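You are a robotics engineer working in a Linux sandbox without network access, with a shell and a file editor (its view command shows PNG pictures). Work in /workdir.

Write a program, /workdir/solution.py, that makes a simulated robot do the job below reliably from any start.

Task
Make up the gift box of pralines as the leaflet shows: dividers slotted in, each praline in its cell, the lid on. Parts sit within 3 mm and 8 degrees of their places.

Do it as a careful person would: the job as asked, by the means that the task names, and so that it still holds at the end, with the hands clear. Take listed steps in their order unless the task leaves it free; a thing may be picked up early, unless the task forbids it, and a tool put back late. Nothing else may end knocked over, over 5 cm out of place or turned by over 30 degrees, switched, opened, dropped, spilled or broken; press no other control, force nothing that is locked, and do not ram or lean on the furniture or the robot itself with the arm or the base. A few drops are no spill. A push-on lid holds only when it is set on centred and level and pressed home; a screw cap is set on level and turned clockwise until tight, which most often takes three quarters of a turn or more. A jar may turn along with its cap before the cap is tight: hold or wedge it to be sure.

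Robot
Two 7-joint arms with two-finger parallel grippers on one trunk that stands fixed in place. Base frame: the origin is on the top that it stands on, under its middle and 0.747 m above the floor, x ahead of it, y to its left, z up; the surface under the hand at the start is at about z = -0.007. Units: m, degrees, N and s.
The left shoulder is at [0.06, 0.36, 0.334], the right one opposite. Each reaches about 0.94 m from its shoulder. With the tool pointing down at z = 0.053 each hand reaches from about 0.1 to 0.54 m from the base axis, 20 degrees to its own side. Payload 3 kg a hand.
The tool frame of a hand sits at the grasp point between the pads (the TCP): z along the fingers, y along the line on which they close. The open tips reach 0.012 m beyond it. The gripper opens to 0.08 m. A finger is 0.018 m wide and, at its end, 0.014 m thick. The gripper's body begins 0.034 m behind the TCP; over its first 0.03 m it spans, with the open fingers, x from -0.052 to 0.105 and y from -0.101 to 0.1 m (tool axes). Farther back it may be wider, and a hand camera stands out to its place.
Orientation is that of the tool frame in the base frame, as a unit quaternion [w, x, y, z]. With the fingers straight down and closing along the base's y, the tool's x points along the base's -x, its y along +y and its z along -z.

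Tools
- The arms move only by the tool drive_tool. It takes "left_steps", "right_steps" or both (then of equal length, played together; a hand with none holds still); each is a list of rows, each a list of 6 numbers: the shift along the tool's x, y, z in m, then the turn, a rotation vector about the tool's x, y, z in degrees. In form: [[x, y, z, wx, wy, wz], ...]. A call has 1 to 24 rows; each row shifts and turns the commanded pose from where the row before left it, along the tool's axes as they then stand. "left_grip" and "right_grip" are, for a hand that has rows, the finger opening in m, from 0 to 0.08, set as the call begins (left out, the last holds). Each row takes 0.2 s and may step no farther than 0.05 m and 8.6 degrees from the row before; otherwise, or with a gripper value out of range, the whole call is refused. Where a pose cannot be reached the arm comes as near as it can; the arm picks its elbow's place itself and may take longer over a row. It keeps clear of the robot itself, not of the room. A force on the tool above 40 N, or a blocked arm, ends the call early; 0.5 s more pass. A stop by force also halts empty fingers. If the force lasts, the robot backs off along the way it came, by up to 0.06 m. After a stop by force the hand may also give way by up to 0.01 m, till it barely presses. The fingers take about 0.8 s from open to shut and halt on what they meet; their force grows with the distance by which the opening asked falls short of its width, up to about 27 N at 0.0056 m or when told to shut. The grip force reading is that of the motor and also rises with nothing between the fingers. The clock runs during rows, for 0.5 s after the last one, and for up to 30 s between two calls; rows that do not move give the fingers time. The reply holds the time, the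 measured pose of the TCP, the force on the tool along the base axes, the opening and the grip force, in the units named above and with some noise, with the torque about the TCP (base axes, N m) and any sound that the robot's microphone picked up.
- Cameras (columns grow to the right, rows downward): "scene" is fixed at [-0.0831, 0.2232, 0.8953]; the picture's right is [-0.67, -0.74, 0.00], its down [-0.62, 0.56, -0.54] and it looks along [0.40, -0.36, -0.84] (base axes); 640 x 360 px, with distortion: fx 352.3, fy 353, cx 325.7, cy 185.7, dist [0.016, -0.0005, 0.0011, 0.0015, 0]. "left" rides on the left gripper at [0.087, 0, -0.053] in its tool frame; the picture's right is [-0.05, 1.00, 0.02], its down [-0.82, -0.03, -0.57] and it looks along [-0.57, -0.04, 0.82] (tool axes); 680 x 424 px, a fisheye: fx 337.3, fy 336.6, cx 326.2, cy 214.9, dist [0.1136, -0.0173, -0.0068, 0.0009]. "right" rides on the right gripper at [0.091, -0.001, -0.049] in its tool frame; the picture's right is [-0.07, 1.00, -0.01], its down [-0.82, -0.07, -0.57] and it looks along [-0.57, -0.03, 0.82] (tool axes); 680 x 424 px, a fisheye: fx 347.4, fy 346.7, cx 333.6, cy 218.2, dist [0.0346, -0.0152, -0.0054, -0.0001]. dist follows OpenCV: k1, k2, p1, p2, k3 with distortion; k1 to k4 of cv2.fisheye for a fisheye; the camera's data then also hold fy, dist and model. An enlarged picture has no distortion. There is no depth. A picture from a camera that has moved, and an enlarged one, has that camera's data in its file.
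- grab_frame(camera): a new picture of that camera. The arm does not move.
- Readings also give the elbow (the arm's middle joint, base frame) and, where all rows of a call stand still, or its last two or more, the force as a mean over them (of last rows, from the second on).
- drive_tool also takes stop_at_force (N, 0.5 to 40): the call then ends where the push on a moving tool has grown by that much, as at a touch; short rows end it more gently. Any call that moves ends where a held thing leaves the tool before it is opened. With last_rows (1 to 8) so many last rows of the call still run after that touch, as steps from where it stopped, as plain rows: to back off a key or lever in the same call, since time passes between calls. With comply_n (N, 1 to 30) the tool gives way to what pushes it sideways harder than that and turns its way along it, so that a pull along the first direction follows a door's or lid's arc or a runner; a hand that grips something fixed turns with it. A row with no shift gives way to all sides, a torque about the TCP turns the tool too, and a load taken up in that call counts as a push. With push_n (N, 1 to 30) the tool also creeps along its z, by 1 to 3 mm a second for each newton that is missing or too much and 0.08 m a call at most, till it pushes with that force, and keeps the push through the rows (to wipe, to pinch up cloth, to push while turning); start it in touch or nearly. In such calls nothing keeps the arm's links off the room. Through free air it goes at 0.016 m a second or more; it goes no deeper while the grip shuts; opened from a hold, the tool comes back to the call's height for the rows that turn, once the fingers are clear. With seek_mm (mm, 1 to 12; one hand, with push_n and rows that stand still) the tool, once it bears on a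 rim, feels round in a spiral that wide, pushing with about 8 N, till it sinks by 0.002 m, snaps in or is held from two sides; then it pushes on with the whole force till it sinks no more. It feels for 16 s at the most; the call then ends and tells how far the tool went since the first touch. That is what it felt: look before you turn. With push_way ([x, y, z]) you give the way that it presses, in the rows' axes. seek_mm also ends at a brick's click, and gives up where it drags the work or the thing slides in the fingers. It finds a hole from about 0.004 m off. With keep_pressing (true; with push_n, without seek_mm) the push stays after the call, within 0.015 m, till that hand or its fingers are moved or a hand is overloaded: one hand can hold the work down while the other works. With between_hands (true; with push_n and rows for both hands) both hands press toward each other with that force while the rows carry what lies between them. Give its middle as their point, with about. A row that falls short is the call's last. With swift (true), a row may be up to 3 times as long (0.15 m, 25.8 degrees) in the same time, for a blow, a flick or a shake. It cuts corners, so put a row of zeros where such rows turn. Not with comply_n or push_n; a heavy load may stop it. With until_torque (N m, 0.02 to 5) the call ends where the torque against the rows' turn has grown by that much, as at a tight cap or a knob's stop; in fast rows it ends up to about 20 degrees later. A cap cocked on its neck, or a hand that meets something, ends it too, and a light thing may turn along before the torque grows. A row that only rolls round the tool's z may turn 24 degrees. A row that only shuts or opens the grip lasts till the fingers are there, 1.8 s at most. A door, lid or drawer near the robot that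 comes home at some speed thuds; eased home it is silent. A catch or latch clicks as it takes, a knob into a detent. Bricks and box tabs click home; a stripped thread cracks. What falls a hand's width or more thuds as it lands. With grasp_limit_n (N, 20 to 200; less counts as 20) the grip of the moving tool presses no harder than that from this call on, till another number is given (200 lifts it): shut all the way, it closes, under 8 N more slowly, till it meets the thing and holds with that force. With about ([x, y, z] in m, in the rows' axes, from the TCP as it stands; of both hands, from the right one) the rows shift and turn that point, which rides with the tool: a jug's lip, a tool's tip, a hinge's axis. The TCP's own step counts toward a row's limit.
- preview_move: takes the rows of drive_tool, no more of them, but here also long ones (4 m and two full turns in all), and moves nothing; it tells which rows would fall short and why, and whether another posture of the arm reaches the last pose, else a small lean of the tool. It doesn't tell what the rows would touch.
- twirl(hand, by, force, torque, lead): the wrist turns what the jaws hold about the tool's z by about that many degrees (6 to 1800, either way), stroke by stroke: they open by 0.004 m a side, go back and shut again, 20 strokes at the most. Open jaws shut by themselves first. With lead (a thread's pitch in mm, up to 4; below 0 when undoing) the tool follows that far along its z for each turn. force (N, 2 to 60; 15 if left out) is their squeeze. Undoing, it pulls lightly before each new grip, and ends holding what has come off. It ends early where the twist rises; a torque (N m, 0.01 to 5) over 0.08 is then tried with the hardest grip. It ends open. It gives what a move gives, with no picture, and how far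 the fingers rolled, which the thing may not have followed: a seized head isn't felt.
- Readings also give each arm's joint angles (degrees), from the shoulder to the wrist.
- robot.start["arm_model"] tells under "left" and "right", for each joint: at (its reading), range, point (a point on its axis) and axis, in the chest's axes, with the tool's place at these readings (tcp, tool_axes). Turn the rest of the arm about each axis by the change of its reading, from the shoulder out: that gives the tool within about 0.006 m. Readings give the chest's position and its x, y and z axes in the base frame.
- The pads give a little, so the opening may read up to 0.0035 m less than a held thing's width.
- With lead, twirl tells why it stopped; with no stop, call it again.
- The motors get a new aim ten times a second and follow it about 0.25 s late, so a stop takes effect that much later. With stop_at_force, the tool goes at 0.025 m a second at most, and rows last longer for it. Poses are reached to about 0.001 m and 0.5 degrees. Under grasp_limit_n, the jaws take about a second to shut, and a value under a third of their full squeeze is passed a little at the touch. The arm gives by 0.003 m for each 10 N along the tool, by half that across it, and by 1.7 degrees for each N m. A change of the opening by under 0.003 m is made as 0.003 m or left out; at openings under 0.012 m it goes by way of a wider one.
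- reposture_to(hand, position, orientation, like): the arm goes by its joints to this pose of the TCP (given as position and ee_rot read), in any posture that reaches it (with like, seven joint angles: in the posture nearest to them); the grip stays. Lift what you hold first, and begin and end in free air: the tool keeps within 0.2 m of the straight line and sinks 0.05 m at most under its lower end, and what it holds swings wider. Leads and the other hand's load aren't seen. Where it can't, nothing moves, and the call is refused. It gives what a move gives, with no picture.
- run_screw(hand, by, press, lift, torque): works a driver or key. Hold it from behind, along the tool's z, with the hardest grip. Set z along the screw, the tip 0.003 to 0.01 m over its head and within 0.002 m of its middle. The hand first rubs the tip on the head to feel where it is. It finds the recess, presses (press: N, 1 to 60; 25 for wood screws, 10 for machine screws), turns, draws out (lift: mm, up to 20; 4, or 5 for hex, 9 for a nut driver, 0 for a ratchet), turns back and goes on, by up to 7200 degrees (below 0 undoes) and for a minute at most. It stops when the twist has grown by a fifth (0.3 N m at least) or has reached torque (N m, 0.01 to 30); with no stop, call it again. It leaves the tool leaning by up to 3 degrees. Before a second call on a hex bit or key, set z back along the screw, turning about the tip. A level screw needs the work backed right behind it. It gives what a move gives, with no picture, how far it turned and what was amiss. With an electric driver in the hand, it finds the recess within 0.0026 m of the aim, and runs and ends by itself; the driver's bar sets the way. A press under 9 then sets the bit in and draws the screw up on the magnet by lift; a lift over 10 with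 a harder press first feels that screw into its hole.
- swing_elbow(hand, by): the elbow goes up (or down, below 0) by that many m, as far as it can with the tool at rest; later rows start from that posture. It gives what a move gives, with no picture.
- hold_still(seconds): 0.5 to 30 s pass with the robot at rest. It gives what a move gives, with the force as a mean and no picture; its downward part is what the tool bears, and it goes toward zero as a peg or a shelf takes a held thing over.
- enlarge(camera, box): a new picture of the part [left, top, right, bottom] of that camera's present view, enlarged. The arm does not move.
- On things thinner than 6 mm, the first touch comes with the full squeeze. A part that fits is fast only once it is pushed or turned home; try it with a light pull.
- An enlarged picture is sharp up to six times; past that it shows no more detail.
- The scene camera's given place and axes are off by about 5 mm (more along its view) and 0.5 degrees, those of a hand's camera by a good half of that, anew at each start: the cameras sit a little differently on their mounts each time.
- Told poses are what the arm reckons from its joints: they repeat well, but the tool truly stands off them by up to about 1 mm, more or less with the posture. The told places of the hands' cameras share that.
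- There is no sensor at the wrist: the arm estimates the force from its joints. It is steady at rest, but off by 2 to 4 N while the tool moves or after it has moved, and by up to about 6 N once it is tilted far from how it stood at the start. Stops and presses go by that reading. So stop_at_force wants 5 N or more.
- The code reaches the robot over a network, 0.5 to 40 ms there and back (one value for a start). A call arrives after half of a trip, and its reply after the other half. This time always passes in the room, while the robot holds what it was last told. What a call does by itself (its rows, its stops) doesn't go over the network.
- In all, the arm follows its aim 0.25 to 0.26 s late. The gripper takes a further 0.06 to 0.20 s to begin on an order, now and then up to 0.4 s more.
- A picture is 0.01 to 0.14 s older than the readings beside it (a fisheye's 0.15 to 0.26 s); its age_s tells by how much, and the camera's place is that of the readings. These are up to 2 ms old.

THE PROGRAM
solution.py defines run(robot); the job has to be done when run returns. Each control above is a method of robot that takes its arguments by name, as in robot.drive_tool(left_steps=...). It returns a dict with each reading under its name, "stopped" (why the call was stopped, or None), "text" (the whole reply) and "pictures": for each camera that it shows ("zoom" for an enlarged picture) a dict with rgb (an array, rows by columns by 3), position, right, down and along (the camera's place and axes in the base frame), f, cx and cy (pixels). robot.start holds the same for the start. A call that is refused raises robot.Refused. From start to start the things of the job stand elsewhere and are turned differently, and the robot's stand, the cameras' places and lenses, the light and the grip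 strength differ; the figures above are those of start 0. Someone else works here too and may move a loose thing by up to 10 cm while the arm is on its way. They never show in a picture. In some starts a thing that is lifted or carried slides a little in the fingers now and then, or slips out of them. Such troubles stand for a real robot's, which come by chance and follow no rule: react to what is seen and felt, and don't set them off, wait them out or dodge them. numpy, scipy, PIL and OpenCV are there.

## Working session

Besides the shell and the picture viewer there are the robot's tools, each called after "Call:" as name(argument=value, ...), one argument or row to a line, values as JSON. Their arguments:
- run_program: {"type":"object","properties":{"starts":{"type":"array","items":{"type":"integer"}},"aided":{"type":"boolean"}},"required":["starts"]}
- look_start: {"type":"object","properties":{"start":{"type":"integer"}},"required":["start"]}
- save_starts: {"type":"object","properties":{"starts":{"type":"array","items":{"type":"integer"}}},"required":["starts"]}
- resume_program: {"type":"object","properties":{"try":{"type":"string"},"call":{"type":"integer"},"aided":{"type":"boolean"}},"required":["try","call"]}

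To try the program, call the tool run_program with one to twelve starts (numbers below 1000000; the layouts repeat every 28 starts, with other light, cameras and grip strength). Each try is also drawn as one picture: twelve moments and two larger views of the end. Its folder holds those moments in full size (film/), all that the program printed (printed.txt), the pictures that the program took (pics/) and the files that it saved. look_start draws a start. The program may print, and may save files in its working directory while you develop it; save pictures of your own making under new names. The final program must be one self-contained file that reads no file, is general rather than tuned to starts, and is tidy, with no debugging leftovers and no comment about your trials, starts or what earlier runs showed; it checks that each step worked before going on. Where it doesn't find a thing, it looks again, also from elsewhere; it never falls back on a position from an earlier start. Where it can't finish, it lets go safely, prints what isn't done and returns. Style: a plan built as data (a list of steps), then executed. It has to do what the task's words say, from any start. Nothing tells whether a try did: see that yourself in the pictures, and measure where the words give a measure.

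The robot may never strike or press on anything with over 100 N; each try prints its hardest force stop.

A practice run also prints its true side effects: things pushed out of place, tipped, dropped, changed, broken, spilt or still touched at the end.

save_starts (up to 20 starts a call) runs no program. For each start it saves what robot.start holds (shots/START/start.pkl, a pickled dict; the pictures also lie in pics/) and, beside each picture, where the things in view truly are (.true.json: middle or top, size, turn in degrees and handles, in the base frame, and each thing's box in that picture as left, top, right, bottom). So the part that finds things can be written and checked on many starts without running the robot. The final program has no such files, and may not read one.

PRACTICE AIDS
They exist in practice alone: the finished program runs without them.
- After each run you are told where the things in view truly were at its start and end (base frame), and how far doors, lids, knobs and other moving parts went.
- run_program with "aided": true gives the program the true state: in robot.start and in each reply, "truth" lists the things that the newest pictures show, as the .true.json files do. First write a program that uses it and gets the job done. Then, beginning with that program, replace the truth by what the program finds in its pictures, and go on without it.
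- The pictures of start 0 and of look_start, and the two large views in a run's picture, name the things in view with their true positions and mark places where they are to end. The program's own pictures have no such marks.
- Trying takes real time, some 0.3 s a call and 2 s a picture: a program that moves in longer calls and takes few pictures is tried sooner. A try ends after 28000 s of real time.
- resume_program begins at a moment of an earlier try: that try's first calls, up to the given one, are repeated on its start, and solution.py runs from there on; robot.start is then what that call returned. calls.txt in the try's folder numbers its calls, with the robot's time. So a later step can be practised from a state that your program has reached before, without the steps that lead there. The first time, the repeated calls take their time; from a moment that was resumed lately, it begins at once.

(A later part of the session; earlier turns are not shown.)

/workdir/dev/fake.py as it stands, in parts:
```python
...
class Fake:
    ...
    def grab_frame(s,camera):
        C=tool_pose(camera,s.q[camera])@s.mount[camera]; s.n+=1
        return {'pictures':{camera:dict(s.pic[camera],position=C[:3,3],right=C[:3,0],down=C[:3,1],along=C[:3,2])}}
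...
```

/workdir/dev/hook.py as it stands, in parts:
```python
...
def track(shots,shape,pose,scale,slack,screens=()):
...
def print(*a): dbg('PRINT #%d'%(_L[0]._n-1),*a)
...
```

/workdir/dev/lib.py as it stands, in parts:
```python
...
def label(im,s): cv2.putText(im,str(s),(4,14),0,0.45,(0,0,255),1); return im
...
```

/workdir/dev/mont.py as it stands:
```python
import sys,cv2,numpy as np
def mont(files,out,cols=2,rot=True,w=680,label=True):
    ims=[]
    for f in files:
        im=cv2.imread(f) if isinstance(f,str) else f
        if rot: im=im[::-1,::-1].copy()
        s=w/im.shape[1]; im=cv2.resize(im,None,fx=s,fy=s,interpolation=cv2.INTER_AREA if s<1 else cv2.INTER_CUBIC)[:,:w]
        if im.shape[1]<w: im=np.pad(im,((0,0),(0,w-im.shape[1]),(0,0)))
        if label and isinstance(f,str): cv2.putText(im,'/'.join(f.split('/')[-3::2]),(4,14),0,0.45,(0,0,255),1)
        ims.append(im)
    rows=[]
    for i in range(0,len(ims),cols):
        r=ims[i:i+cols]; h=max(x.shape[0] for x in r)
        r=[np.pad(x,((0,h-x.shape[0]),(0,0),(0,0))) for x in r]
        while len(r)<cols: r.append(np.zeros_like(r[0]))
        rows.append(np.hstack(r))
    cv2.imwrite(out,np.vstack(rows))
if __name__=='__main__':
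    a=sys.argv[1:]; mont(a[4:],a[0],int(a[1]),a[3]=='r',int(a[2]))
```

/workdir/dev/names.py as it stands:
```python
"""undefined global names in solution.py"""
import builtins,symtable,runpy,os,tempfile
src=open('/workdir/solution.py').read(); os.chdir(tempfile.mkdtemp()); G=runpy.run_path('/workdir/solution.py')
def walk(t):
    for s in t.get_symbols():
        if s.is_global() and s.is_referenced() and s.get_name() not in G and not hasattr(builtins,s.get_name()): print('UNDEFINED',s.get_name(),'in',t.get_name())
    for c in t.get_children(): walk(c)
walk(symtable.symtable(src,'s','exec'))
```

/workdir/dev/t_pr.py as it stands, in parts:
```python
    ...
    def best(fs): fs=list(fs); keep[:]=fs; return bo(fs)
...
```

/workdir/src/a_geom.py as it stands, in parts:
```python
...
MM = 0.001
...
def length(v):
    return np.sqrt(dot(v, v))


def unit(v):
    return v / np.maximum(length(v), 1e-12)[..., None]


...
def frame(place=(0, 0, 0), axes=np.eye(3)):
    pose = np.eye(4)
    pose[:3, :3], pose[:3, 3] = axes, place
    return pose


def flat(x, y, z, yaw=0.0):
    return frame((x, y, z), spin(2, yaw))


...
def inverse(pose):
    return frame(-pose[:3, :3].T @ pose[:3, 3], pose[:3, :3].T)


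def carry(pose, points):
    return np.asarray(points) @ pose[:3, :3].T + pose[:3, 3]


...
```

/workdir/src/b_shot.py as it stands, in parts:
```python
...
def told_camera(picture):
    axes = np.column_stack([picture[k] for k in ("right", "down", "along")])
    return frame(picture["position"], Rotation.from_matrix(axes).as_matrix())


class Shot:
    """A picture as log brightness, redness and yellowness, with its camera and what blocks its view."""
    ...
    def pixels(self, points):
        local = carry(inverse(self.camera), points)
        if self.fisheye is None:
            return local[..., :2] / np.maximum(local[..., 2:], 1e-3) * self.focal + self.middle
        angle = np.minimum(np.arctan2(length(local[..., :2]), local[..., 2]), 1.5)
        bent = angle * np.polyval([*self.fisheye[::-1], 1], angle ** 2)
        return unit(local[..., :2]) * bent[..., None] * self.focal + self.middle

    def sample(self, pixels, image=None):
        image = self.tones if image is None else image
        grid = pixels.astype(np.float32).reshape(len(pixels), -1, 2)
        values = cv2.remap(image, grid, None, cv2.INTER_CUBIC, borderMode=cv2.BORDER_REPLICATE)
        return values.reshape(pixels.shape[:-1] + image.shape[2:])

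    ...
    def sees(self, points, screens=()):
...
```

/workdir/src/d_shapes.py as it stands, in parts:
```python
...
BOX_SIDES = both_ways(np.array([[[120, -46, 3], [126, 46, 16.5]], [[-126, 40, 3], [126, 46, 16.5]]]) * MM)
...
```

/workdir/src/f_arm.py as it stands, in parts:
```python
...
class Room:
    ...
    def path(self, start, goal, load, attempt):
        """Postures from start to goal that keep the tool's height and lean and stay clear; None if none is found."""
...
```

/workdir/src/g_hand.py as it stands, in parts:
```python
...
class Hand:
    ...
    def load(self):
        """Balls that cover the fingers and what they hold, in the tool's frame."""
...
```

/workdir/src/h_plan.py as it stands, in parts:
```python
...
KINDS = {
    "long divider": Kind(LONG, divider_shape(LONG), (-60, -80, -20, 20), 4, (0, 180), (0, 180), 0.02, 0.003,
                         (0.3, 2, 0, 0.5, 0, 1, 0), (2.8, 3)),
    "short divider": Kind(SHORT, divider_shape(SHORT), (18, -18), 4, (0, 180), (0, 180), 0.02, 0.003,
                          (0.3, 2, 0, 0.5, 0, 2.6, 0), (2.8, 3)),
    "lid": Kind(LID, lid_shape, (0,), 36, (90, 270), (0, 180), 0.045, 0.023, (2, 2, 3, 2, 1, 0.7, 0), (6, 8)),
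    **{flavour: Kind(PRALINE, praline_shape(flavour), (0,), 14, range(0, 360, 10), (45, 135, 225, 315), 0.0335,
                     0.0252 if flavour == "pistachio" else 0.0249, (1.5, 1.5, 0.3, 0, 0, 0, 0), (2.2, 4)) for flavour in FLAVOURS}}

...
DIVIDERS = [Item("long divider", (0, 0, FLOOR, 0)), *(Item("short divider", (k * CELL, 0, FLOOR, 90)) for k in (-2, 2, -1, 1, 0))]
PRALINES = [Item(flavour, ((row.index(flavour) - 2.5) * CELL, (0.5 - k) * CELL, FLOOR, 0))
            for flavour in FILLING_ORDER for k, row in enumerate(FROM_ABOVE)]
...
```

View /workdir/runs/060_start264/film.png

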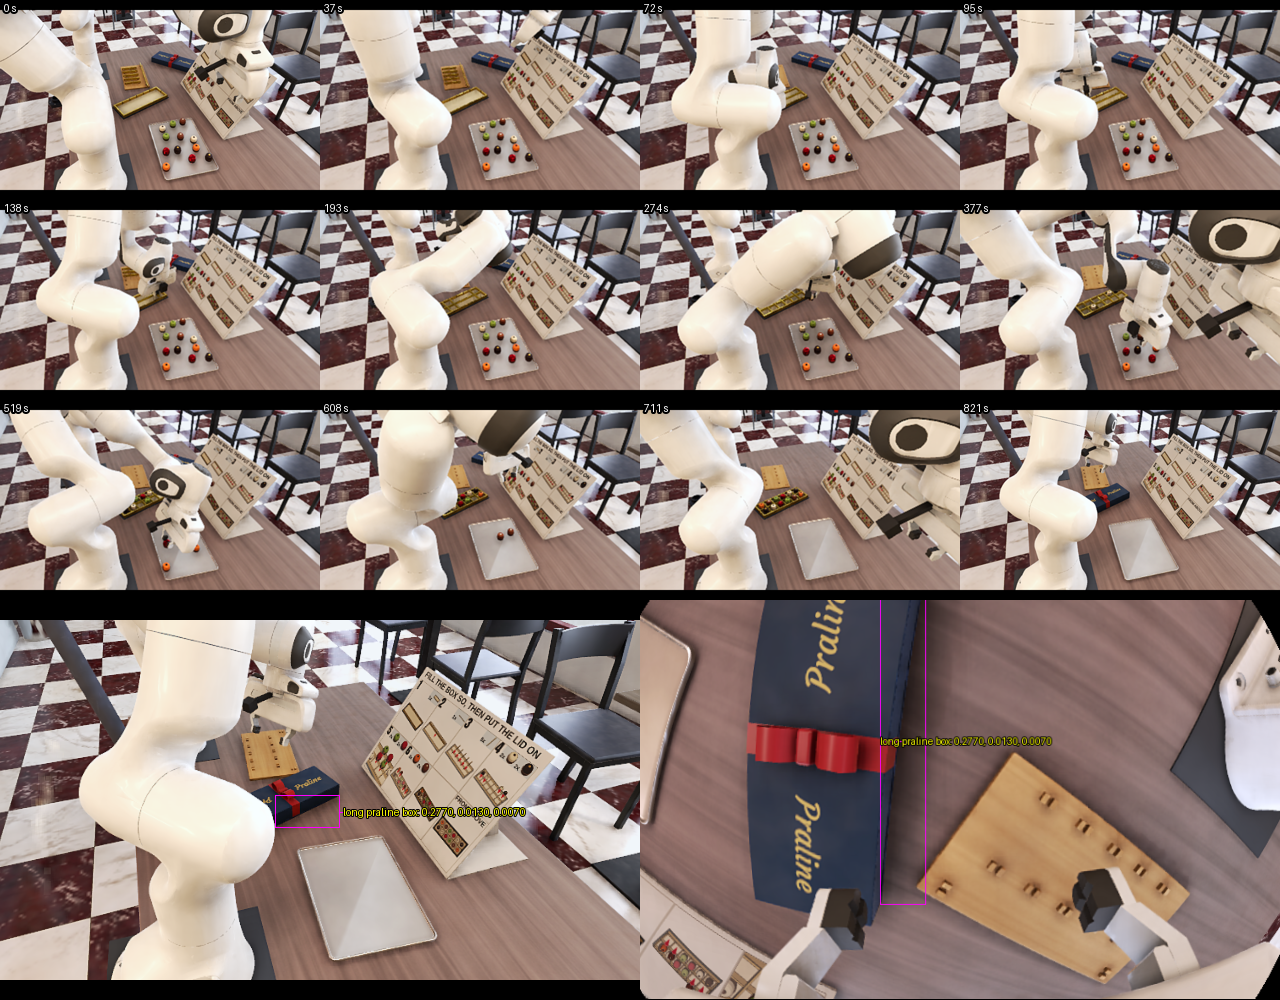

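```bash
cd /workdir; cat > dev/endchk.py <<'E'
"""endchk.py < text : offsets of listed true end places from their seats"""
import sys,re,numpy as np
ROWS=(("orange","milk","pistachio","cherry","white","dark"),("dark","white","cherry","pistachio","milk","orange"))
for line in sys.stdin:
    T=[(m[1].strip(),np.array(eval(m[2])),float(m[3])) for m in re.finditer(r'([a-z ]+) middle (\[[^\]]+\]), turned (\S+) deg',line)]
    if not T: continue
    _,c,a=T[0]; best=None
    for da in np.linspace(-.5,.5,11):
      for cell in np.linspace(.036,.042,61):
        r=np.radians(a+da); R=np.array([[np.cos(r),np.sin(r)],[-np.sin(r),np.cos(r)]]); out=[]
        for n,p,y in T[1:]:
            q=R@(p-c)[:2]; f=n.split()[0]
            seats=[(0,0)] if f in('long','blue') else [(k,0) for k in range(-2,3)] if f=='short' else [(row.index(f)-2.5,.5-k) for k,row in enumerate(ROWS)] if f in ROWS[0] else None
            if seats: out.append((f[:2],min(np.hypot(*(q-np.array(s)*cell)) for s in seats)*1e3,(p-c)[2]*1e3))
        e=sum(o[1]**2 for o in out)
        if best is None or e<best[0]: best=e,cell,out
    print(line[:3],'cell %.1f'%(best[1]*1e3),' '.join('%s%.1f/%.0f'%o for o in best[2]))
E
python dev/endchk.py <<'E'
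260 long praline box middle [0.175, 0.159, 0.001], turned -11.0 degrees; long gold divider middle [0.175, 0.159, 0.002], turned -11.0 degrees; short gold divider middle [0.255, 0.144, 0.002], turned 169.0 degrees; short gold divider middle [0.215, 0.151, 0.002], turned 169.0 degrees; short gold divider middle [0.175, 0.159, 0.002], turned 170.0 degrees; short gold divider middle [0.134, 0.167, 0.002], turned 170.0 degrees; short gold divider middle [0.094, 0.174, 0.002], turned 169.0 degrees; dark praline middle [0.07, 0.158, 0.009], turned -138.0 degrees; white praline middle [0.24, 0.167, 0.009], turned -6.0 degrees; cherry praline middle [0.149, 0.141, 0.009], turned 63.0 degrees; pistachio praline middle [0.191, 0.135, 0.009], turned 84.0 degrees; milk praline middle [0.118, 0.19, 0.009], turned -175.0 degrees; orange praline middle [0.272, 0.12, 0.009], turned 33.0 degrees; dark praline middle [0.278, 0.16, 0.009], turned -15.0 degrees; white praline middle [0.11, 0.151, 0.009], turned 180.0 degrees; cherry praline middle [0.199, 0.175, 0.009], turned 96.0 degrees
262 long praline box middle [0.265, 0.114, -0.001], turned -75.0 degrees; long gold divider middle [0.265, 0.113, 0.001], turned 105.0 degrees; short gold divider middle [0.254, 0.151, 0.001], turned -74.0 degrees; short gold divider middle [0.264, 0.113, 0.001], turned -74.0 degrees; short gold divider middle [0.275, 0.076, 0.001], turned -75.0 degrees; short gold divider middle [0.244, 0.189, 0.001], turned -75.0 degrees; short gold divider middle [0.286, 0.038, 0.001], turned -74.0 degrees; dark praline middle [0.31, 0.024, 0.007], turned -5.0 degrees; white praline middle [0.231, 0.165, 0.007], turned 46.0 degrees; cherry praline middle [0.241, 0.127, 0.007], turned -122.0 degrees; pistachio praline middle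 [0.25, 0.09, 0.007], turned 97.0 degrees; milk praline middle [0.262, 0.053, 0.007], turned -155.0 degrees; orange praline middle [0.257, 0.213, 0.007], turned -119.0 degrees; dark praline middle [0.219, 0.204, 0.007], turned 141.0 degrees; white praline middle [0.299, 0.064, 0.007], turned -104.0 degrees; cherry praline middle [0.288, 0.1, 0.007], turned 101.0 degrees
264 long praline box middle [0.277, 0.013, 0.007], turned 21.0 degrees; long gold divider middle [0.276, 0.013, 0.009], turned -159.0 degrees; short gold divider middle [0.277, 0.014, 0.009], turned 21.0 degrees; short gold divider middle [0.314, 0.027, 0.009], turned 21.0 degrees; short gold divider middle [0.24, -0.001, 0.009], turned 21.0 degrees; short gold divider middle [0.351, 0.041, 0.009], turned -160.0 degrees; short gold divider middle [0.202, -0.014, 0.009], turned 20.0 degrees; dark praline middle [0.191, -0.04, 0.015], turned -176.0 degrees; white praline middle [0.326, 0.053, 0.015], turned 18.0 degrees; cherry praline middle [0.289, 0.038, 0.015], turned 75.0 degrees; pistachio praline middle [0.303, 0.001, 0.015], turned 71.0 degrees; milk praline middle [0.34, 0.015, 0.015], turned -48.0 degrees; orange praline middle [0.178, -0.004, 0.015], turned 44.0 degrees; dark praline middle [0.364, 0.066, 0.015], turned 146.0 degrees; white praline middle [0.229, -0.027, 0.015], turned -133.0 degrees; cherry praline middle [0.266, -0.013, 0.015], turned 38.0 degrees
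E
ls runs/060_start254/pics | grep png | tail -24 | tr '\n' ' '; tail -45 runs/060_start254/calls.txt | cut -c1-70
```

```text
260 cell 41.0 lo0.0/1 sh0.7/1 sh0.4/1 sh0.0/1 sh0.8/1 sh0.6/1 da0.5/8 wh1.0/8 ch2.6/8 pi0.3/8 mi0.8/8 or0.4/8 da1.5/8 wh1.0/8 ch0.3/8
262 cell 39.1 lo1.0/2 sh0.9/2 sh1.4/2 sh0.6/2 sh0.4/2 sh0.7/2 da1.0/8 wh0.6/8 ch0.6/8 pi1.4/8 mi0.8/8 or0.8/8 da1.5/8 wh1.4/8 ch1.1/8
264 cell 39.7 lo1.0/2 sh1.0/2 sh0.2/2 sh0.2/2 sh0.4/2 sh1.0/2 da0.4/8 wh0.6/8 ch0.7/8 pi0.6/8 mi0.4/8 or1.2/8 da1.0/8 wh1.0/8 ch0.8/8
543_left.png 546_left.png 551_left.png 555_left.png 557_left.png 561_left.png 563_left.png 576_right.png 578_right.png 580_right.png 582_right.png 584_right.png 586_right.png 588_right.png 590_right.png 592_right.png 595_right.png 597_right.png 608_left.png 611_left.png 615_left.png 619_left.png 621_left.png 628_left.png 534 650.0 s reposture_to
535 650.0 s grab_frame
536 651.2 s reposture_to
537 651.2 s grab_frame
538 652.4 s reposture_to
539 652.4 s grab_frame
540 653.5 s reposture_to
541 653.5 s grab_frame
542 655.4 s reposture_to
543 655.4 s grab_frame
544 657.4 s reposture_to
545 658.8 s reposture_to
546 658.9 s grab_frame
547 659.9 s reposture_to
548 659.9 s grab_frame
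549 662.9 s reposture_to
550 664.0 s reposture_to
551 665.7 s reposture_to
552 666.5 s reposture_to
553 668.2 s drive_tool
554 670.3 s reposture_to
555 671.5 s reposture_to
556 672.8 s reposture_to
557 674.5 s reposture_to
558 675.4 s drive_tool
559 675.4 s grab_frame
560 676.5 s drive_tool
561 676.5 s grab_frame
562 678.1 s drive_tool
563 679.2 s drive_tool
564 680.9 s drive_tool
565 680.9 s grab_frame
566 682.3 s reposture_to
567 683.6 s reposture_to
568 684.9 s drive_tool
569 684.9 s grab_frame
570 686.3 s drive_tool
571 686.3 s grab_frame
572 689.6 s drive_tool
573 691.4 s drive_tool
574 692.3 s drive_tool
575 694.7 s drive_tool
576 696.6 s reposture_to
577 697.7 s drive_tool
578 697.7 s grab_frame
```

```bash
cd /workdir; cat runs/060_start254/pics/597_right.json | head -c 700; echo; sed -n 1,40p dev/lib.py | cut -c1-200
```

```text
{"position": [0.3284, 0.0525, 0.1211], "right": [-0.9193, 0.3934, 0.0099], "down": [0.3439, 0.7907, 0.5066], "along": [0.1915, 0.4691, -0.8621], "f": 369.9, "cx": 342.9, "cy": 201.0, "fy": 369.1, "dist": [0.0449, -0.0193, -0.0044, -0.0], "model": "fisheye", "age_s": 0.224}
import os; os.environ['OMP_NUM_THREADS']=os.environ['OPENBLAS_NUM_THREADS']='1'
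import sys,glob,os,pickle,time
sys.path.insert(0,'/workdir/dev')
from off import load, rgb
from mont import mont
from scipy.optimize import least_squares
for _f in sorted(glob.glob('/workdir/src/*.py')): exec(compile(open(_f).read(),_f,'exec'))
np.set_printoptions(suppress=True,linewidth=170,precision=4)
def toolpose(r,side):
    q=r[side+'_ee_rot']; return frame(r[side+'_position'],Rotation.from_quat([*q[1:],q[0]]).as_matrix())
def shot(p,corr=np.eye(4)):
    rgb(p); s=p['cam']; t=toolpose(p['last'],s); return Shot(p,t,corr@inverse(t)@told_camera(p),p['last'][s+'_opening'])
def survey(i):
    L,P=load(glob.glob(f'/workdir/runs/00[678]_start{112+i}')[0]); return list({(t['name'],tuple(t['centre'])):t for e in L for t in e[3].get('truth',[])}.values()),[P[k] for k in sorted(P)]
def tonepic(t):
    return np.clip(np.exp(t@np.linalg.inv(TONES))-25,0,255).astype(np.uint8)[...,::-1].copy()
def label(im,s): cv2.putText(im,str(s),(4,14),0,0.45,(0,0,255),1); return im
def marks(shot,shape,f,screens=()):
    pc=shape(carry(inverse(f.pose),shot.eye)/f.scale); pc=pc[shot.sees(carry(f.pose,pc[:,:3]*f.scale),screens)]
    if len(pc)<8: return None
    _,st,of=Trace(shot,pc,lambda p,m=0: carry(f.pose,p*f.scale)).profiles()
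    return carry(f.pose,pc[:,:3]*f.scale),(st*np.exp(-.5*(of/1.2)**2)).max(1)
def overlay(s,ms,k=2,rot=True):
    im=cv2.resize(np.clip(s.smooth,0,255).astype(np.uint8)[...,::-1],None,fx=k,fy=k,interpolation=cv2.INTER_CUBIC)
    for m in ms:
        if m is None: continue
        for u,w in zip(s.pixels(m[0]),m[1]): cv2.circle(im,tuple(((u+.5)*k*16-8).astype(int).tolist()),16,(0,255,0) if w>.5 else (255,0,255),-1,cv2.LINE_AA,4)
    return im[::-1,::-1].copy() if rot else im
def ps(f): return 'p %s yaw %.1f zrow %s s %.4f score %.2f share %.2f'%((f.pose[:3,3]*1000).round(1),yaw_of(f.pose),f.pose[2,:3].round(2),f.scale,f.score,f.share)
if os.path.exists('/workdir/v/a.png'): os.remove('/workdir/v/a.png')
def fitdims(views,make,dims,fixed,rounds=3,mirror=(0,1),pw=1.0):
    """views: (shot,pose,scale,slack); dims name->mm, the name starts with its axis"""
    dims=dict(dims); free=[k for k in dims if k not in fixed]
    for it in range(rounds):
        sh=make(dims); fits=[track(s,sh,p,sc,sl) for s,p,sc,sl in views]
        n=len(free); H=np.eye(n)*pw; g=np.zeros(n)
        for (s,p,sc,sl),f in zip(views,fits):
            if f.marks is None: continue
            pts,uv,nr,w=f.marks
            def res(d,m):
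```

```bash
cd /workdir; cat > dev/fin.py <<'E'
"""fin.py RUN  start:x,y,z,yaw ... : the filled box just before the lid (plan view) and the last picture; praline offsets measured in those pictures"""
from lib import *
import json
from multiprocessing import Pool
def one(a):
    s,v=a.split(':'); x,y,z,yaw=map(float,v.split(',')); d=glob.glob(f'runs/{sys.argv[1]}_start{s}')[0]
    calls=[l.split() for l in open(d+'/calls.txt') if l[0].isdigit()]
    files=sorted(glob.glob(d+'/pics/*.png'),key=lambda f:int(os.path.basename(f).split('_')[0]))
    files=[f for f in files if not os.path.basename(f).startswith('000')]
    idx=[k for k,c in enumerate(calls) if c[3] in('grab_frame','enlarge')]
    files=files[-len(idx):]; idx=idx[-len(files):]
    quick=[calls[k-1][3]=='reposture_to' for k in idx]
    e=max(k for k in range(12,len(idx)) if sum(quick[k-11:k+1])>=10 and quick[k])
    shots=[]
    for f in files[e-11:e+1]:
        p=json.load(open(f[:-3]+'json')); p['rgb']=cv2.imread(f)[...,::-1]; cam=told_camera(p)
        mount=frame((0.089,0,-0.051),Rotation.from_matrix(np.array([[0,1,0],[-.82,0,-.57],[-.57,0,.82]]).T).as_matrix())
        shots.append(Shot(p,cam@inverse(mount),mount,0.036))
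    B=flat(x,y,z-0.0085,yaw)
    sc=np.median([track([t],box_shape,B,1.0,[3,3,1,.3,.3,1,.02]).scale for t in shots[2:10]])
    fits=[track([t],box_shape,B,sc,[3,3,2,.3,.3,1,0]) for t in shots]
    things=[(flat(*(np.array(i.seat[:3])*sc),i.seat[3]),i.name) for i in DIVIDERS+PRALINES]
    out=[]
    for t,f,it in zip(shots,fits,range(12)):
        best=None
        tcp=carry(inverse(f.pose),t.tool[:3,3]+t.tool[:3,2]*0.0)
        for seat,name in things[6:]:
            if length((seat[:3,3]-tcp)[:2])<0.065:
                scr=[(f.pose@o,np.array([KINDS[n].body])*sc) for o,n in things if o is not seat]+[(f.pose,BOX_SIDES*sc)]
                g=track([t],KINDS[name].shape,f.pose@seat,sc,(1.5,1.5,.3,0,0,0,0),scr)
                if g.score>.4 and f.score>.4: out.append((seat[0,3],seat[1,3],*(inverse(f.pose@seat)@g.pose)[:2,3]*1e3))
    out=np.array(out); offs=[]
    for seat,name in things[6:]:
        o=out[length(out[:,:2]-seat[:2,3])<1e-4]; offs.append(length(np.median(o[:,2:],0)) if len(o) else np.nan)
    u,w=np.meshgrid(np.linspace(-.14,.14,336),np.linspace(.055,-.055,132)); pts=np.stack([u,w,np.full_like(u,.022)],-1)
    im=np.zeros(u.shape+(3,)); bw=np.zeros(u.shape)
    for t,f in zip(shots,fits):
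        P=carry(f.pose,pts); t.screens=[(t.tool,np.array([[[-20,-55,-60],[20,55,22]]])*MM)]; wt=unit(t.eye-P)[...,2]*t.sees(P); m=wt>bw; im[m]=t.sample(t.pixels(P),t.smooth)[m]; bw=np.maximum(bw,wt)
    im=np.clip(im,0,255).astype(np.uint8)[...,::-1]
    last=cv2.resize(cv2.imread(files[-1]),(212,132),interpolation=cv2.INTER_AREA)
    return label(np.hstack([im,last]).copy(),s),'%s scale %.3f max %.1f : '%(s,sc,np.nanmax(offs))+' '.join('%.1f'%o for o in offs)
with Pool(6) as p: R=p.map(one,sys.argv[2:])
print('\n'.join(r[1] for r in R)); T=[r[0] for r in R]; T+=[T[0]*0]*(len(T)%2)
cv2.imwrite('v/a.png',np.vstack([np.hstack(T[k:k+2]) for k in range(0,len(T),2)]))
E
python dev/fin.py 060 254:0.283,0.091,-0.001,-164 255:0.258,-0.169,0.002,91 256:0.273,0.124,0.008,-123 257:0.314,-0.121,0.003,-137 258:0.233,-0.124,0,39 259:0.281,-0.085,0.003,156 260:0.175,0.159,0.001,-11 261:0.279,0.021,0.002,-170 262:0.265,0.114,-0.001,-75 263:0.304,0.147,0.007,-22 264:0.277,0.013,0.007,21 2>&1 | tail -14
```

```text
254 scale 0.969 max 1.0 : 0.9 0.6 0.6 0.6 0.8 0.8 0.3 0.6 0.9 0.3 1.0 0.9
255 scale 1.052 max 1.7 : 1.7 1.3 0.5 0.5 0.4 0.9 1.4 1.6 1.0 0.8 0.3 0.8
256 scale 0.992 max 2.0 : 1.7 0.3 1.7 1.1 0.1 0.3 0.2 0.4 0.6 2.0 1.3 1.0
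257 scale 1.015 max 1.5 : 0.3 0.5 1.1 0.1 1.5 1.0 1.3 1.3 1.1 0.2 0.3 0.3
258 scale 1.020 max 1.4 : 0.4 0.2 1.2 1.1 0.3 0.9 1.4 0.6 0.9 0.3 0.6 0.8
259 scale 1.015 max 1.5 : 1.5 0.9 0.4 0.4 1.1 1.2 1.0 1.1 0.8 0.4 0.2 0.6
260 scale 1.022 max 1.6 : 1.1 0.6 0.3 0.3 0.6 0.5 0.3 1.6 0.7 0.9 0.2 1.0
261 scale 1.014 max 2.2 : 0.3 1.1 1.4 0.9 1.6 0.9 1.0 0.1 2.2 1.0 0.7 2.0
262 scale 0.980 max 1.6 : 1.6 0.3 0.6 1.6 0.2 1.5 1.1 0.6 0.8 0.5 1.5 1.1
263 scale 0.999 max 1.5 : 0.5 1.0 1.4 1.5 0.4 0.9 0.8 0.7 1.4 0.3 0.5 0.7
264 scale 0.995 max 1.2 : 0.2 0.4 0.7 1.1 1.2 0.4 0.5 0.2 0.7 0.6 0.2 0.7
```

View /workdir/v/a.png

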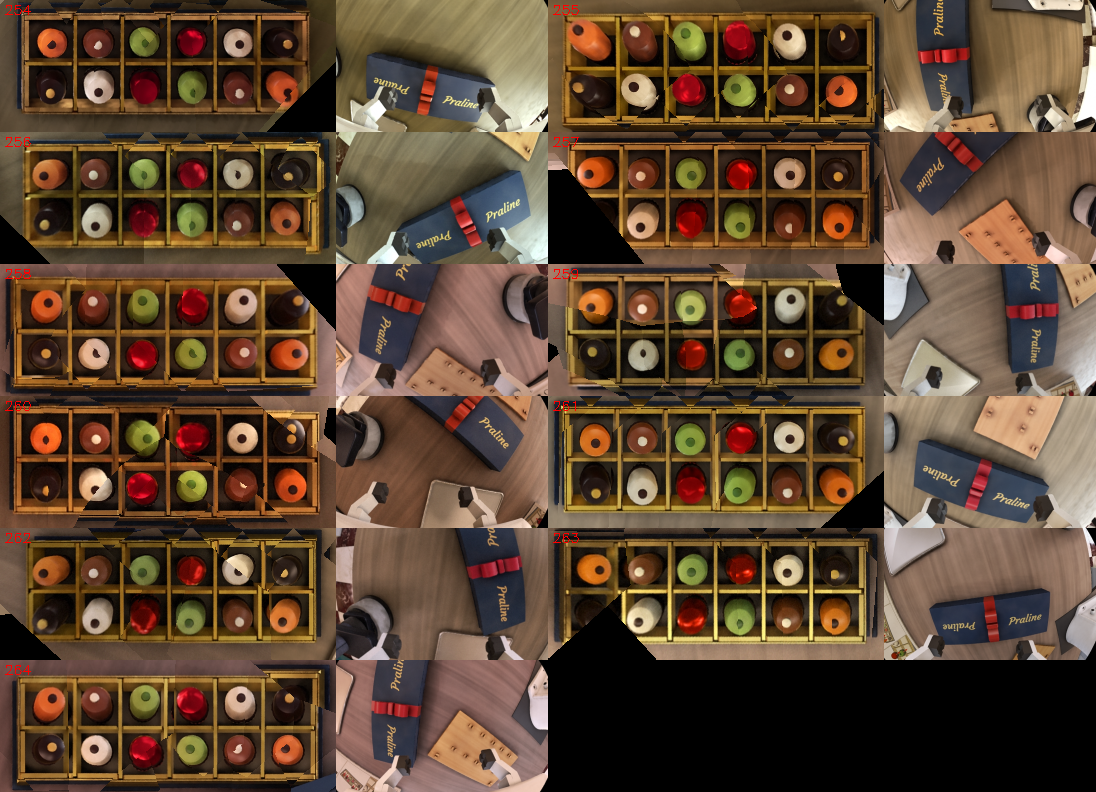

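```bash
cd /workdir; cp solution.py final_060.py; cp -r src src_bak_060; cat > solution.py <<'E'
def run(robot):
    seen = {}
    for reply in [robot.start] + [robot.grab_frame(camera=c) for c in ("left", "right", "scene")]:
        for t in reply.get("truth") or []:
            seen[(t["name"], tuple(t["centre"]))] = t
    for t in seen.values():
        if "lid" in t["name"] or t["name"] == "long praline box":
            print(t["name"], t["centre"], t["size"], t["yaw"], t.get("tilt"))
E
tail -1 runs/060_start260/calls.txt runs/060_start262/calls.txt runs/060_start264/calls.txt 2>&1; for s in 260 262 264; do tail -n 1 runs/060_start$s/calls.txt; done
```

```text
tail: option used in invalid context -- 1
669 853.0 s grab_frame
703 871.7 s grab_frame
696 821.2 s grab_frame
```

Call:
resume_program(
  try="060_start264",
  call=696,
  aided=true,
)

```text
start 264: the program ran to its end; ended at 821 s after 3 calls; force stops 0; side effects: none; picture: runs/061_start264/film.png
truly, at the start (base frame, m): long praline box middle [0.276, 0.016, 0.007], turned 20.0 degrees; long gold divider middle [0.345, 0.243, 0.013], turned -95.0 degrees; short gold divider middle [0.28, 0.324, 0.013], turned -95.0 degrees; short gold divider middle [0.277, 0.286, 0.013], turned -95.0 degrees; short gold divider middle [0.274, 0.248, 0.013], turned -95.0 degrees; short gold divider middle [0.271, 0.211, 0.013], turned -95.0 degrees; short gold divider middle [0.268, 0.173, 0.013], turned -95.0 degrees; dark praline middle [0.333, -0.308, 0.015], turned -132.0 degrees; white praline middle [0.41, -0.279, 0.015], turned 2.0 degrees; cherry praline middle [0.368, -0.358, 0.015], turned 9.0 degrees; pistachio praline middle [0.313, -0.236, 0.015], turned 79.0 degrees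; milk praline middle [0.368, -0.25, 0.015], turned -53.0 degrees; orange praline middle [0.402, -0.319, 0.015], turned -12.0 degrees; dark praline middle [0.428, -0.369, 0.015], turned 69.0 degrees; white praline middle [0.313, -0.191, 0.015], turned -140.0 degrees; cherry praline middle [0.29, -0.304, 0.015], turned -18.0 degrees
truly, at the end (base frame, m): long praline box middle [0.277, 0.013, 0.007], turned 21.0 degrees; blue box lid middle [0.278, 0.013, 0.029], turned 20.0 degrees; divider rack middle [0.293, 0.247, 0.005], turned -94.0 degrees; praline box leaflet middle [0.617, -0.093, 0.129], turned -88.0 degrees; steel praline tray middle [0.354, -0.28, 0.002], turned -93.0 degrees
long praline box [0.277, 0.013, 0.007] [0.26, 0.101, 0.017] 21.0 0
blue box lid [0.278, 0.013, 0.029] [0.259, 0.1, 0.054] 20.0 0
```

Call:
resume_program(
  try="060_start262",
  call=703,
  aided=true,
)

```text
start 262: the program ran to its end; ended at 872 s after 3 calls; force stops 0; side effects: none; picture: runs/062_start262/film.png
truly, at the start (base frame, m): long praline box middle [0.268, 0.12, -0.001], turned -74.0 degrees; long gold divider middle [0.311, 0.505, 0.005], turned -67.0 degrees; short gold divider middle [0.218, 0.547, 0.005], turned -67.0 degrees; short gold divider middle [0.233, 0.512, 0.005], turned -67.0 degrees; short gold divider middle [0.247, 0.478, 0.005], turned -67.0 degrees; short gold divider middle [0.261, 0.444, 0.005], turned -67.0 degrees; short gold divider middle [0.275, 0.409, 0.005], turned -67.0 degrees; dark praline middle [0.286, -0.161, 0.008], turned -15.0 degrees; white praline middle [0.308, -0.102, 0.008], turned -54.0 degrees; cherry praline middle [0.213, -0.189, 0.008], turned -82.0 degrees; pistachio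 praline middle [0.245, -0.271, 0.008], turned -128.0 degrees; milk praline middle [0.249, -0.141, 0.008], turned -166.0 degrees; orange praline middle [0.166, -0.147, 0.008], turned -70.0 degrees; dark praline middle [0.172, -0.065, 0.008], turned -155.0 degrees; white praline middle [0.24, -0.088, 0.008], turned -120.0 degrees; cherry praline middle [0.149, -0.251, 0.008], turned 171.0 degrees
truly, at the end (base frame, m): long praline box middle [0.265, 0.114, -0.001], turned -75.0 degrees; blue box lid middle [0.265, 0.114, 0.021], turned -74.0 degrees; steel praline tray middle [0.233, -0.166, -0.005], turned -101.0 degrees; divider rack middle [0.264, 0.484, -0.003], turned -67.0 degrees
long praline box [0.265, 0.114, -0.001] [0.255, 0.099, 0.017] -75.0 0
blue box lid [0.265, 0.114, 0.021] [0.254, 0.098, 0.053] -74.0 0
```

Call:
resume_program(
  try="060_start260",
  call=669,
  aided=true,
)

```text
start 260: the program ran to its end; ended at 853 s after 3 calls; force stops 0; side effects: none; picture: runs/063_start260/film.png
truly, at the start (base frame, m): long praline box middle [0.174, 0.151, 0.001], turned -10.0 degrees; long gold divider middle [0.319, 0.376, 0.006], turned -90.0 degrees; short gold divider middle [0.246, 0.455, 0.006], turned -90.0 degrees; short gold divider middle [0.246, 0.416, 0.006], turned -90.0 degrees; short gold divider middle [0.246, 0.377, 0.006], turned -90.0 degrees; short gold divider middle [0.245, 0.338, 0.006], turned -90.0 degrees; short gold divider middle [0.245, 0.298, 0.006], turned -90.0 degrees; dark praline middle [0.35, -0.006, 0.009], turned 7.0 degrees; white praline middle [0.332, -0.197, 0.009], turned -11.0 degrees; cherry praline middle [0.399, -0.176, 0.009], turned -3.0 degrees; pistachio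 praline middle [0.375, -0.05, 0.009], turned 59.0 degrees; milk praline middle [0.287, -0.184, 0.009], turned -119.0 degrees; orange praline middle [0.241, -0.016, 0.009], turned 39.0 degrees; dark praline middle [0.385, -0.096, 0.009], turned -79.0 degrees; white praline middle [0.299, 0.008, 0.009], turned 145.0 degrees; cherry praline middle [0.261, -0.094, 0.009], turned 142.0 degrees
truly, at the end (base frame, m): long praline box middle [0.175, 0.159, 0.001], turned -11.0 degrees; blue box lid middle [0.176, 0.159, 0.023], turned 170.0 degrees; steel praline tray middle [0.313, -0.098, -0.004], turned -73.0 degrees; divider rack middle [0.265, 0.374, -0.002], turned -91.0 degrees; praline box leaflet middle [0.574, -0.139, 0.123], turned -100.0 degrees
long praline box [0.175, 0.159, 0.001] [0.269, 0.105, 0.018] -11.0 0
blue box lid [0.176, 0.159, 0.023] [0.268, 0.103, 0.055] 170.0 0
```

```bash
cd /workdir; cp final_060.py solution.py; cmp solution.py runs/060_start254/solution.py && echo restored; cat src/e_find.py | head -c 11000
```

```text
restored
# ---------------------------------------------------------------- finding things anew

def merit_of(fit):
    return fit.score * np.sqrt(fit.share)


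def best_of(fits):
    return max(fits, key=merit_of, default=Fit(None, 1.0, 0.0, 0.0))


def is_good(fit, score):
    return fit.score > score and fit.share > 0.6


def likely_poses(shot, stencil, z, around, span, yaws=range(0, 180, 4), count=3):
    poses = []
    for _, x, y, yaw in search(shot, stencil, z, around, span, yaws):
        if all(differ(flat(x, y, z, yaw), other, 0.02, 15) for other in poses):
            poses.append(flat(x, y, z, yaw))
    return poses[:count]


def find_flat(shot, stencil, shape, height, table, scale, *scope):
    """The best fit of a level thing anywhere within a span of a place."""
    return best_of(track([shot], shape, raised(guess, -height), scale, [4, 4, 4, 0.3, 0.3, 2, 0.02])
                   for guess in likely_poses(shot, stencil, table + height, *scope))


def find_leaflet(shot, table):
    fits = [track([shot], leaflet_shape, flat(x, y, table, yaw), 1.05, [40, 40, 0, 0, 0, 9, 0.04])
            for x in (0.38, 0.52) for y in np.arange(-0.42, 0.15, 0.09) for yaw in (-72, -93, -115)]
    fits = sorted(fits, key=lambda fit: -fit.score * fit.share)[:4]
    return best_of(track([shot], leaflet_shape, fit.pose, fit.scale, [15, 15, 3, 0.3, 0.3, 4, 0.07]) for fit in fits)


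def round_spots(shot, z, around, span):
    """Places on a level plane that have edges all round at a praline's radius."""
    points, tones, seen = shot.plan(np.subtract(around[:2], span), np.add(around[:2], span), z, 2 * MM)
    slopes = [cv2.Sobel(tones, -1, *axis) for axis in ((1, 0), (0, 1))]
    merit = np.zeros(seen.shape)
    for a in np.radians(np.arange(0, 360, 22.5)):
        step = length(np.cos(a) * slopes[0] + np.sin(a) * slopes[1])
        edge = cv2.dilate(seen * step ** 2 / (step ** 2 + 0.5), np.ones((3, 3)))
        merit += np.roll(edge, np.rint([-6.5 * np.sin(a), -6.5 * np.cos(a)]).astype(int), (0, 1)) / 16
    merit = cv2.GaussianBlur(merit, (0, 0), 1)
    peaks = (merit == cv2.dilate(merit, np.ones((15, 15)))) & (merit > 0.5) & seen
    return points[peaks][np.argsort(-merit[peaks])][:30]


def tone_misses(tones, flavour):
    """How far tones lie from a flavour's in brightness, saturation and hue, in standard deviations."""
    usual = np.array(FLAVOURS[flavour][:3])
    saturation, (c, s) = length(usual[1:]), unit(usual[1:])
    return (tones - usual) @ [[1, 0, 0], [0, c, -s], [0, s, c]] / [0.2, 0.05 + 0.2 * saturation, 0.035 + 0.06 * saturation]


def flavour_misses(shot, fit):
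    """How far a standing praline's colours lie from those of each flavour."""
    shoulder, top = (shot.colour(carry(fit.pose, fit.scale * points))
                     for points in (rings((6.5, 24.8), (9, 23.8), (11, 22.5)), rings((0.7, 26.3), (1.6, 26.3))))
    return length(np.array([[*tone_misses(shoulder, flavour), (top[0] - shoulder[0] - tones[3]) / 0.28] for flavour, tones in FLAVOURS.items()]))


def sight_pralines(shot, floor, scale, around, span):
    """What may be standing pralines: the pose of each, and how sure it is to be of each flavour."""
    fits = [best_of(track([shot], praline_shape(flavour), flat(x, y, floor), scale, [3, 3, 1, 0, 0, 0, 0.01]) for flavour in (None, "cherry"))
            for x, y, _ in round_spots(shot, floor + 12 * MM, around, span)]
    return [(fit.pose, fit.score - 0.07 * flavour_misses(shot, fit)) for fit in fits if fit.share > 0.6]


def deal_flavours(sightings, flavours):
    """Pool the sightings by place and give each of the flavours a place of its own: (flavour, pose, sureness)."""
    poses, sureness = [], np.zeros((0, len(FLAVOURS)))
    for pose, _ in sorted(sightings, key=lambda sighting: -sighting[1].max()):
        if all(apart(pose, other)[0] > 0.02 for other in poses):
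            poses.append(pose)
            sureness = np.vstack([sureness, np.max([sure for other, sure in sightings if apart(pose, other)[0] < 0.01], 0)])
    sureness = sureness[:, [list(FLAVOURS).index(flavour) for flavour in flavours]]
    pairs = zip(*linear_sum_assignment(np.maximum(sureness, 0.42), maximize=True))
    return [(flavours[j], poses[i], sureness[i, j]) for i, j in pairs if sureness[i, j] > 0.42]


def track_fallen(shots, part, pose, scale, slack):
    """Fit a part that may lie anyhow; the pose is that of its middle."""
    x, y, z = np.ptp(part.body, axis=0) / (2 * MM)
    turns = np.minimum(np.degrees(slack / np.hypot([y, z, x], [z, x, y])), 20)
    shape = tumbled_shape(part.name) if part.name in FLAVOURS else part.kind.shape
    return track(shots, moved(shape, frame(-part.kind.body.mean(0))), pose, scale, [slack, slack, slack, *turns, 0])


def lies_at(part, pose):
    """The ways in which a part may lie whose middle is thought to be at a pose."""
    if part.name in FLAVOURS:
        return [frame(pose[:3, 3]), *(flat(*pose[:3, 3], yaw) @ turned(1, 88) for yaw in range(0, 360, 45))]
    return [unrolled(pose) @ turned(0, roll) for roll in (0, 90, 30, -30, 60, -60)]


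def colour_match(shot, part, pose):
    """How well the colour round a part's supposed middle suits it: about 1 if it does."""
    if part.name in FLAVOURS:
        return 0.85 * np.exp(-(tone_misses(shot.colour(carry(pose, rings((7, 4), (9, 7)))), part.name) ** 2).sum() / 40)
    line = np.linspace(*part.body * [0.9, 0, 0], 20)
    return 1.0 if part.name == "lid" else np.clip((shot.colour(carry(pose, line)) @ YELLOW - 0.2) / 0.45, 0, 1.2)


def find_fallen(shot, part, guesses, table, scale, around):
    """The best fit of a part that may lie anyhow, at the guessed poses or anywhere round a place."""
    if part.name in FLAVOURS:
        spots = [frame(spot) for spot in round_spots(shot, table + 0.016, around, 0.24)]
        more = [lie for spot in sorted(spots, key=lambda spot: -colour_match(shot, part, spot))[:8] for lie in lies_at(part, spot)]
    elif part.name == "lid":
        more = [raised(pose, drop) for pose in likely_poses(shot, LID_STENCIL, table + 0.035, around, 0.15) for drop in (-0.016, -0.004)]
    else:
        half = part.body[1, 0] / MM
        bars = likely_poses(shot, [(-half - 9, half + 9, -15, 15, 0), (-half, half, -6, 6, 1)], table + 0.01, around, 0.24, count=8)
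        more = [lie for pose in bars for lie in lies_at(part, pose)[:2]]
    fits = [track_fallen([shot], part, guess, scale, 6) for guess in guesses + more]
    favours = np.repeat([1.25, 1], [len(guesses), len(more)])
    if "divider" in part.name:
        favours *= np.sqrt([fit.share for fit in fits])
    return best_of(fit._replace(score=favour * fit.score * colour_match(shot, part, fit.pose)) for fit, favour in zip(fits, favours))


def measure_fallen(shots, part, pose, scale):
    """The best fit near a pose, rather upright or flat than aslant; a divider is also tried farther along its length."""
    fit = max((track_fallen(shots, part, lie, scale, 3) for lie in [pose, *lies_at(part, pose)]),
              key=lambda fit: merit_of(fit) * (1 - 0.13 * abs(np.sin(2 * np.radians(tilt_of(fit.pose))))))
    shifts = np.linspace(-0.5, 0.5, 9 * ("divider" in part.name)) * part.body[1, 0]
    others = [track_fallen(shots, part, fit.pose @ frame((shift, 0, 0)), scale, 3) for shift in shifts]
    return best_of([fit, *(other for other in others if abs(carry(inverse(fit.pose), other.pose[:3, 3])[0]) > 3 * MM)])


def right_way_round(shots, part, fit):
    """A divider's outline is the same upside down; its notches tell which way it lies."""
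    if "divider" not in part.name:
        return fit.pose
    poses = [fit.pose @ turned(0, roll) for roll in (0, 180)]
    if abs(fit.pose[2, 2]) > 0.85:
        return min(poses, key=tilt_of)
    notches = notch_spots(part.kind.body) * fit.scale - part.body.mean(0)
    return min(poses, key=lambda pose: sum(shot.sample(shot.pixels(carry(pose, notches))).mean(0) @ (YELLOW + 0.3 * BRIGHT) for shot in shots))
```

```bash
cd /workdir; cmp solution.py runs/060_start254/solution.py && echo "same as tried"; python -c "import ast;ast.parse(open('solution.py').read());print('parses')"; wc -l solution.py; echo "-- file access / leftovers:"; grep -nE "open\(|pickle|imwrite|imread|np\.(load|save)|truth|dbg|debug|TODO|start [0-9]|trial" solution.py; echo "-- imports, prints:"; grep -nE "^import|^from|print\(" solution.py | cut -c1-140; echo "-- comments:"; grep -nE "^\s*#" solution.py | grep -v -- "-----" | cut -c1-170 | head -c 3500; python dev/names.py | grep -v "in top" | head
```

```text
same as tried
parses
1728 solution.py
-- file access / leftovers:
-- imports, prints:
2:import contextlib
3:import itertools
4:from collections import namedtuple
6:import cv2
7:import numpy as np
8:from scipy.linalg import block_diag
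9:from scipy.optimize import linear_sum_assignment
10:from scipy.spatial.transform import Rotation
1107:                print(f"A view was left out: {setback}.")
1696:                print(f"Setback with the {item.name}: {setback}.")
1725:        print(f"Stopped, as {setback}. Not done: {', '.join(left)}.")
-- comments:
187:# A shape is a function of the eye's place that gives short pieces of edge, one a row: the piece's
188:# middle, its run, and the tone that is greater on its left as the eye sees it.
343:# A thing's frame lies under its middle, with x along its length. Their common scale is measured.
436:# A flavour's tones against the white of the fingers, then its topping's brightness against the rest.
634:# Balls (x, y, z, radius in mm) that cover each link of the right arm, and the robot's fixed parts
635:# with the berth that the arms' controller keeps from them.
966:# holds: places along the part at which it may be held, and tips: the finger tips' height on it (mm);
967:# turns, seat_turns: the turns of the hand at which it is taken and put in; gape, width: the opening
968:# before the grip and in it; slack: the freedom of its fit as its seat is checked; play: how far to the
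969:# side and upward of their places its corners may then be seen (mm).
980:# The leaflet's view from above, and the order in which it has the pralines put in.
985:# What goes into the box; a seat is (x, y, z, yaw) in the box's frame.
1475:# Ways to hold a divider, as (share of the distance to its end, lean); the first leave most room for the other hand.
1477:# Ways to right a praline, as (turn of the hand, its lean as it takes it, its lean as it sets it down, the tips' height
1478:# in mm). The last ones only lift it out of a crowd or a cell.
```

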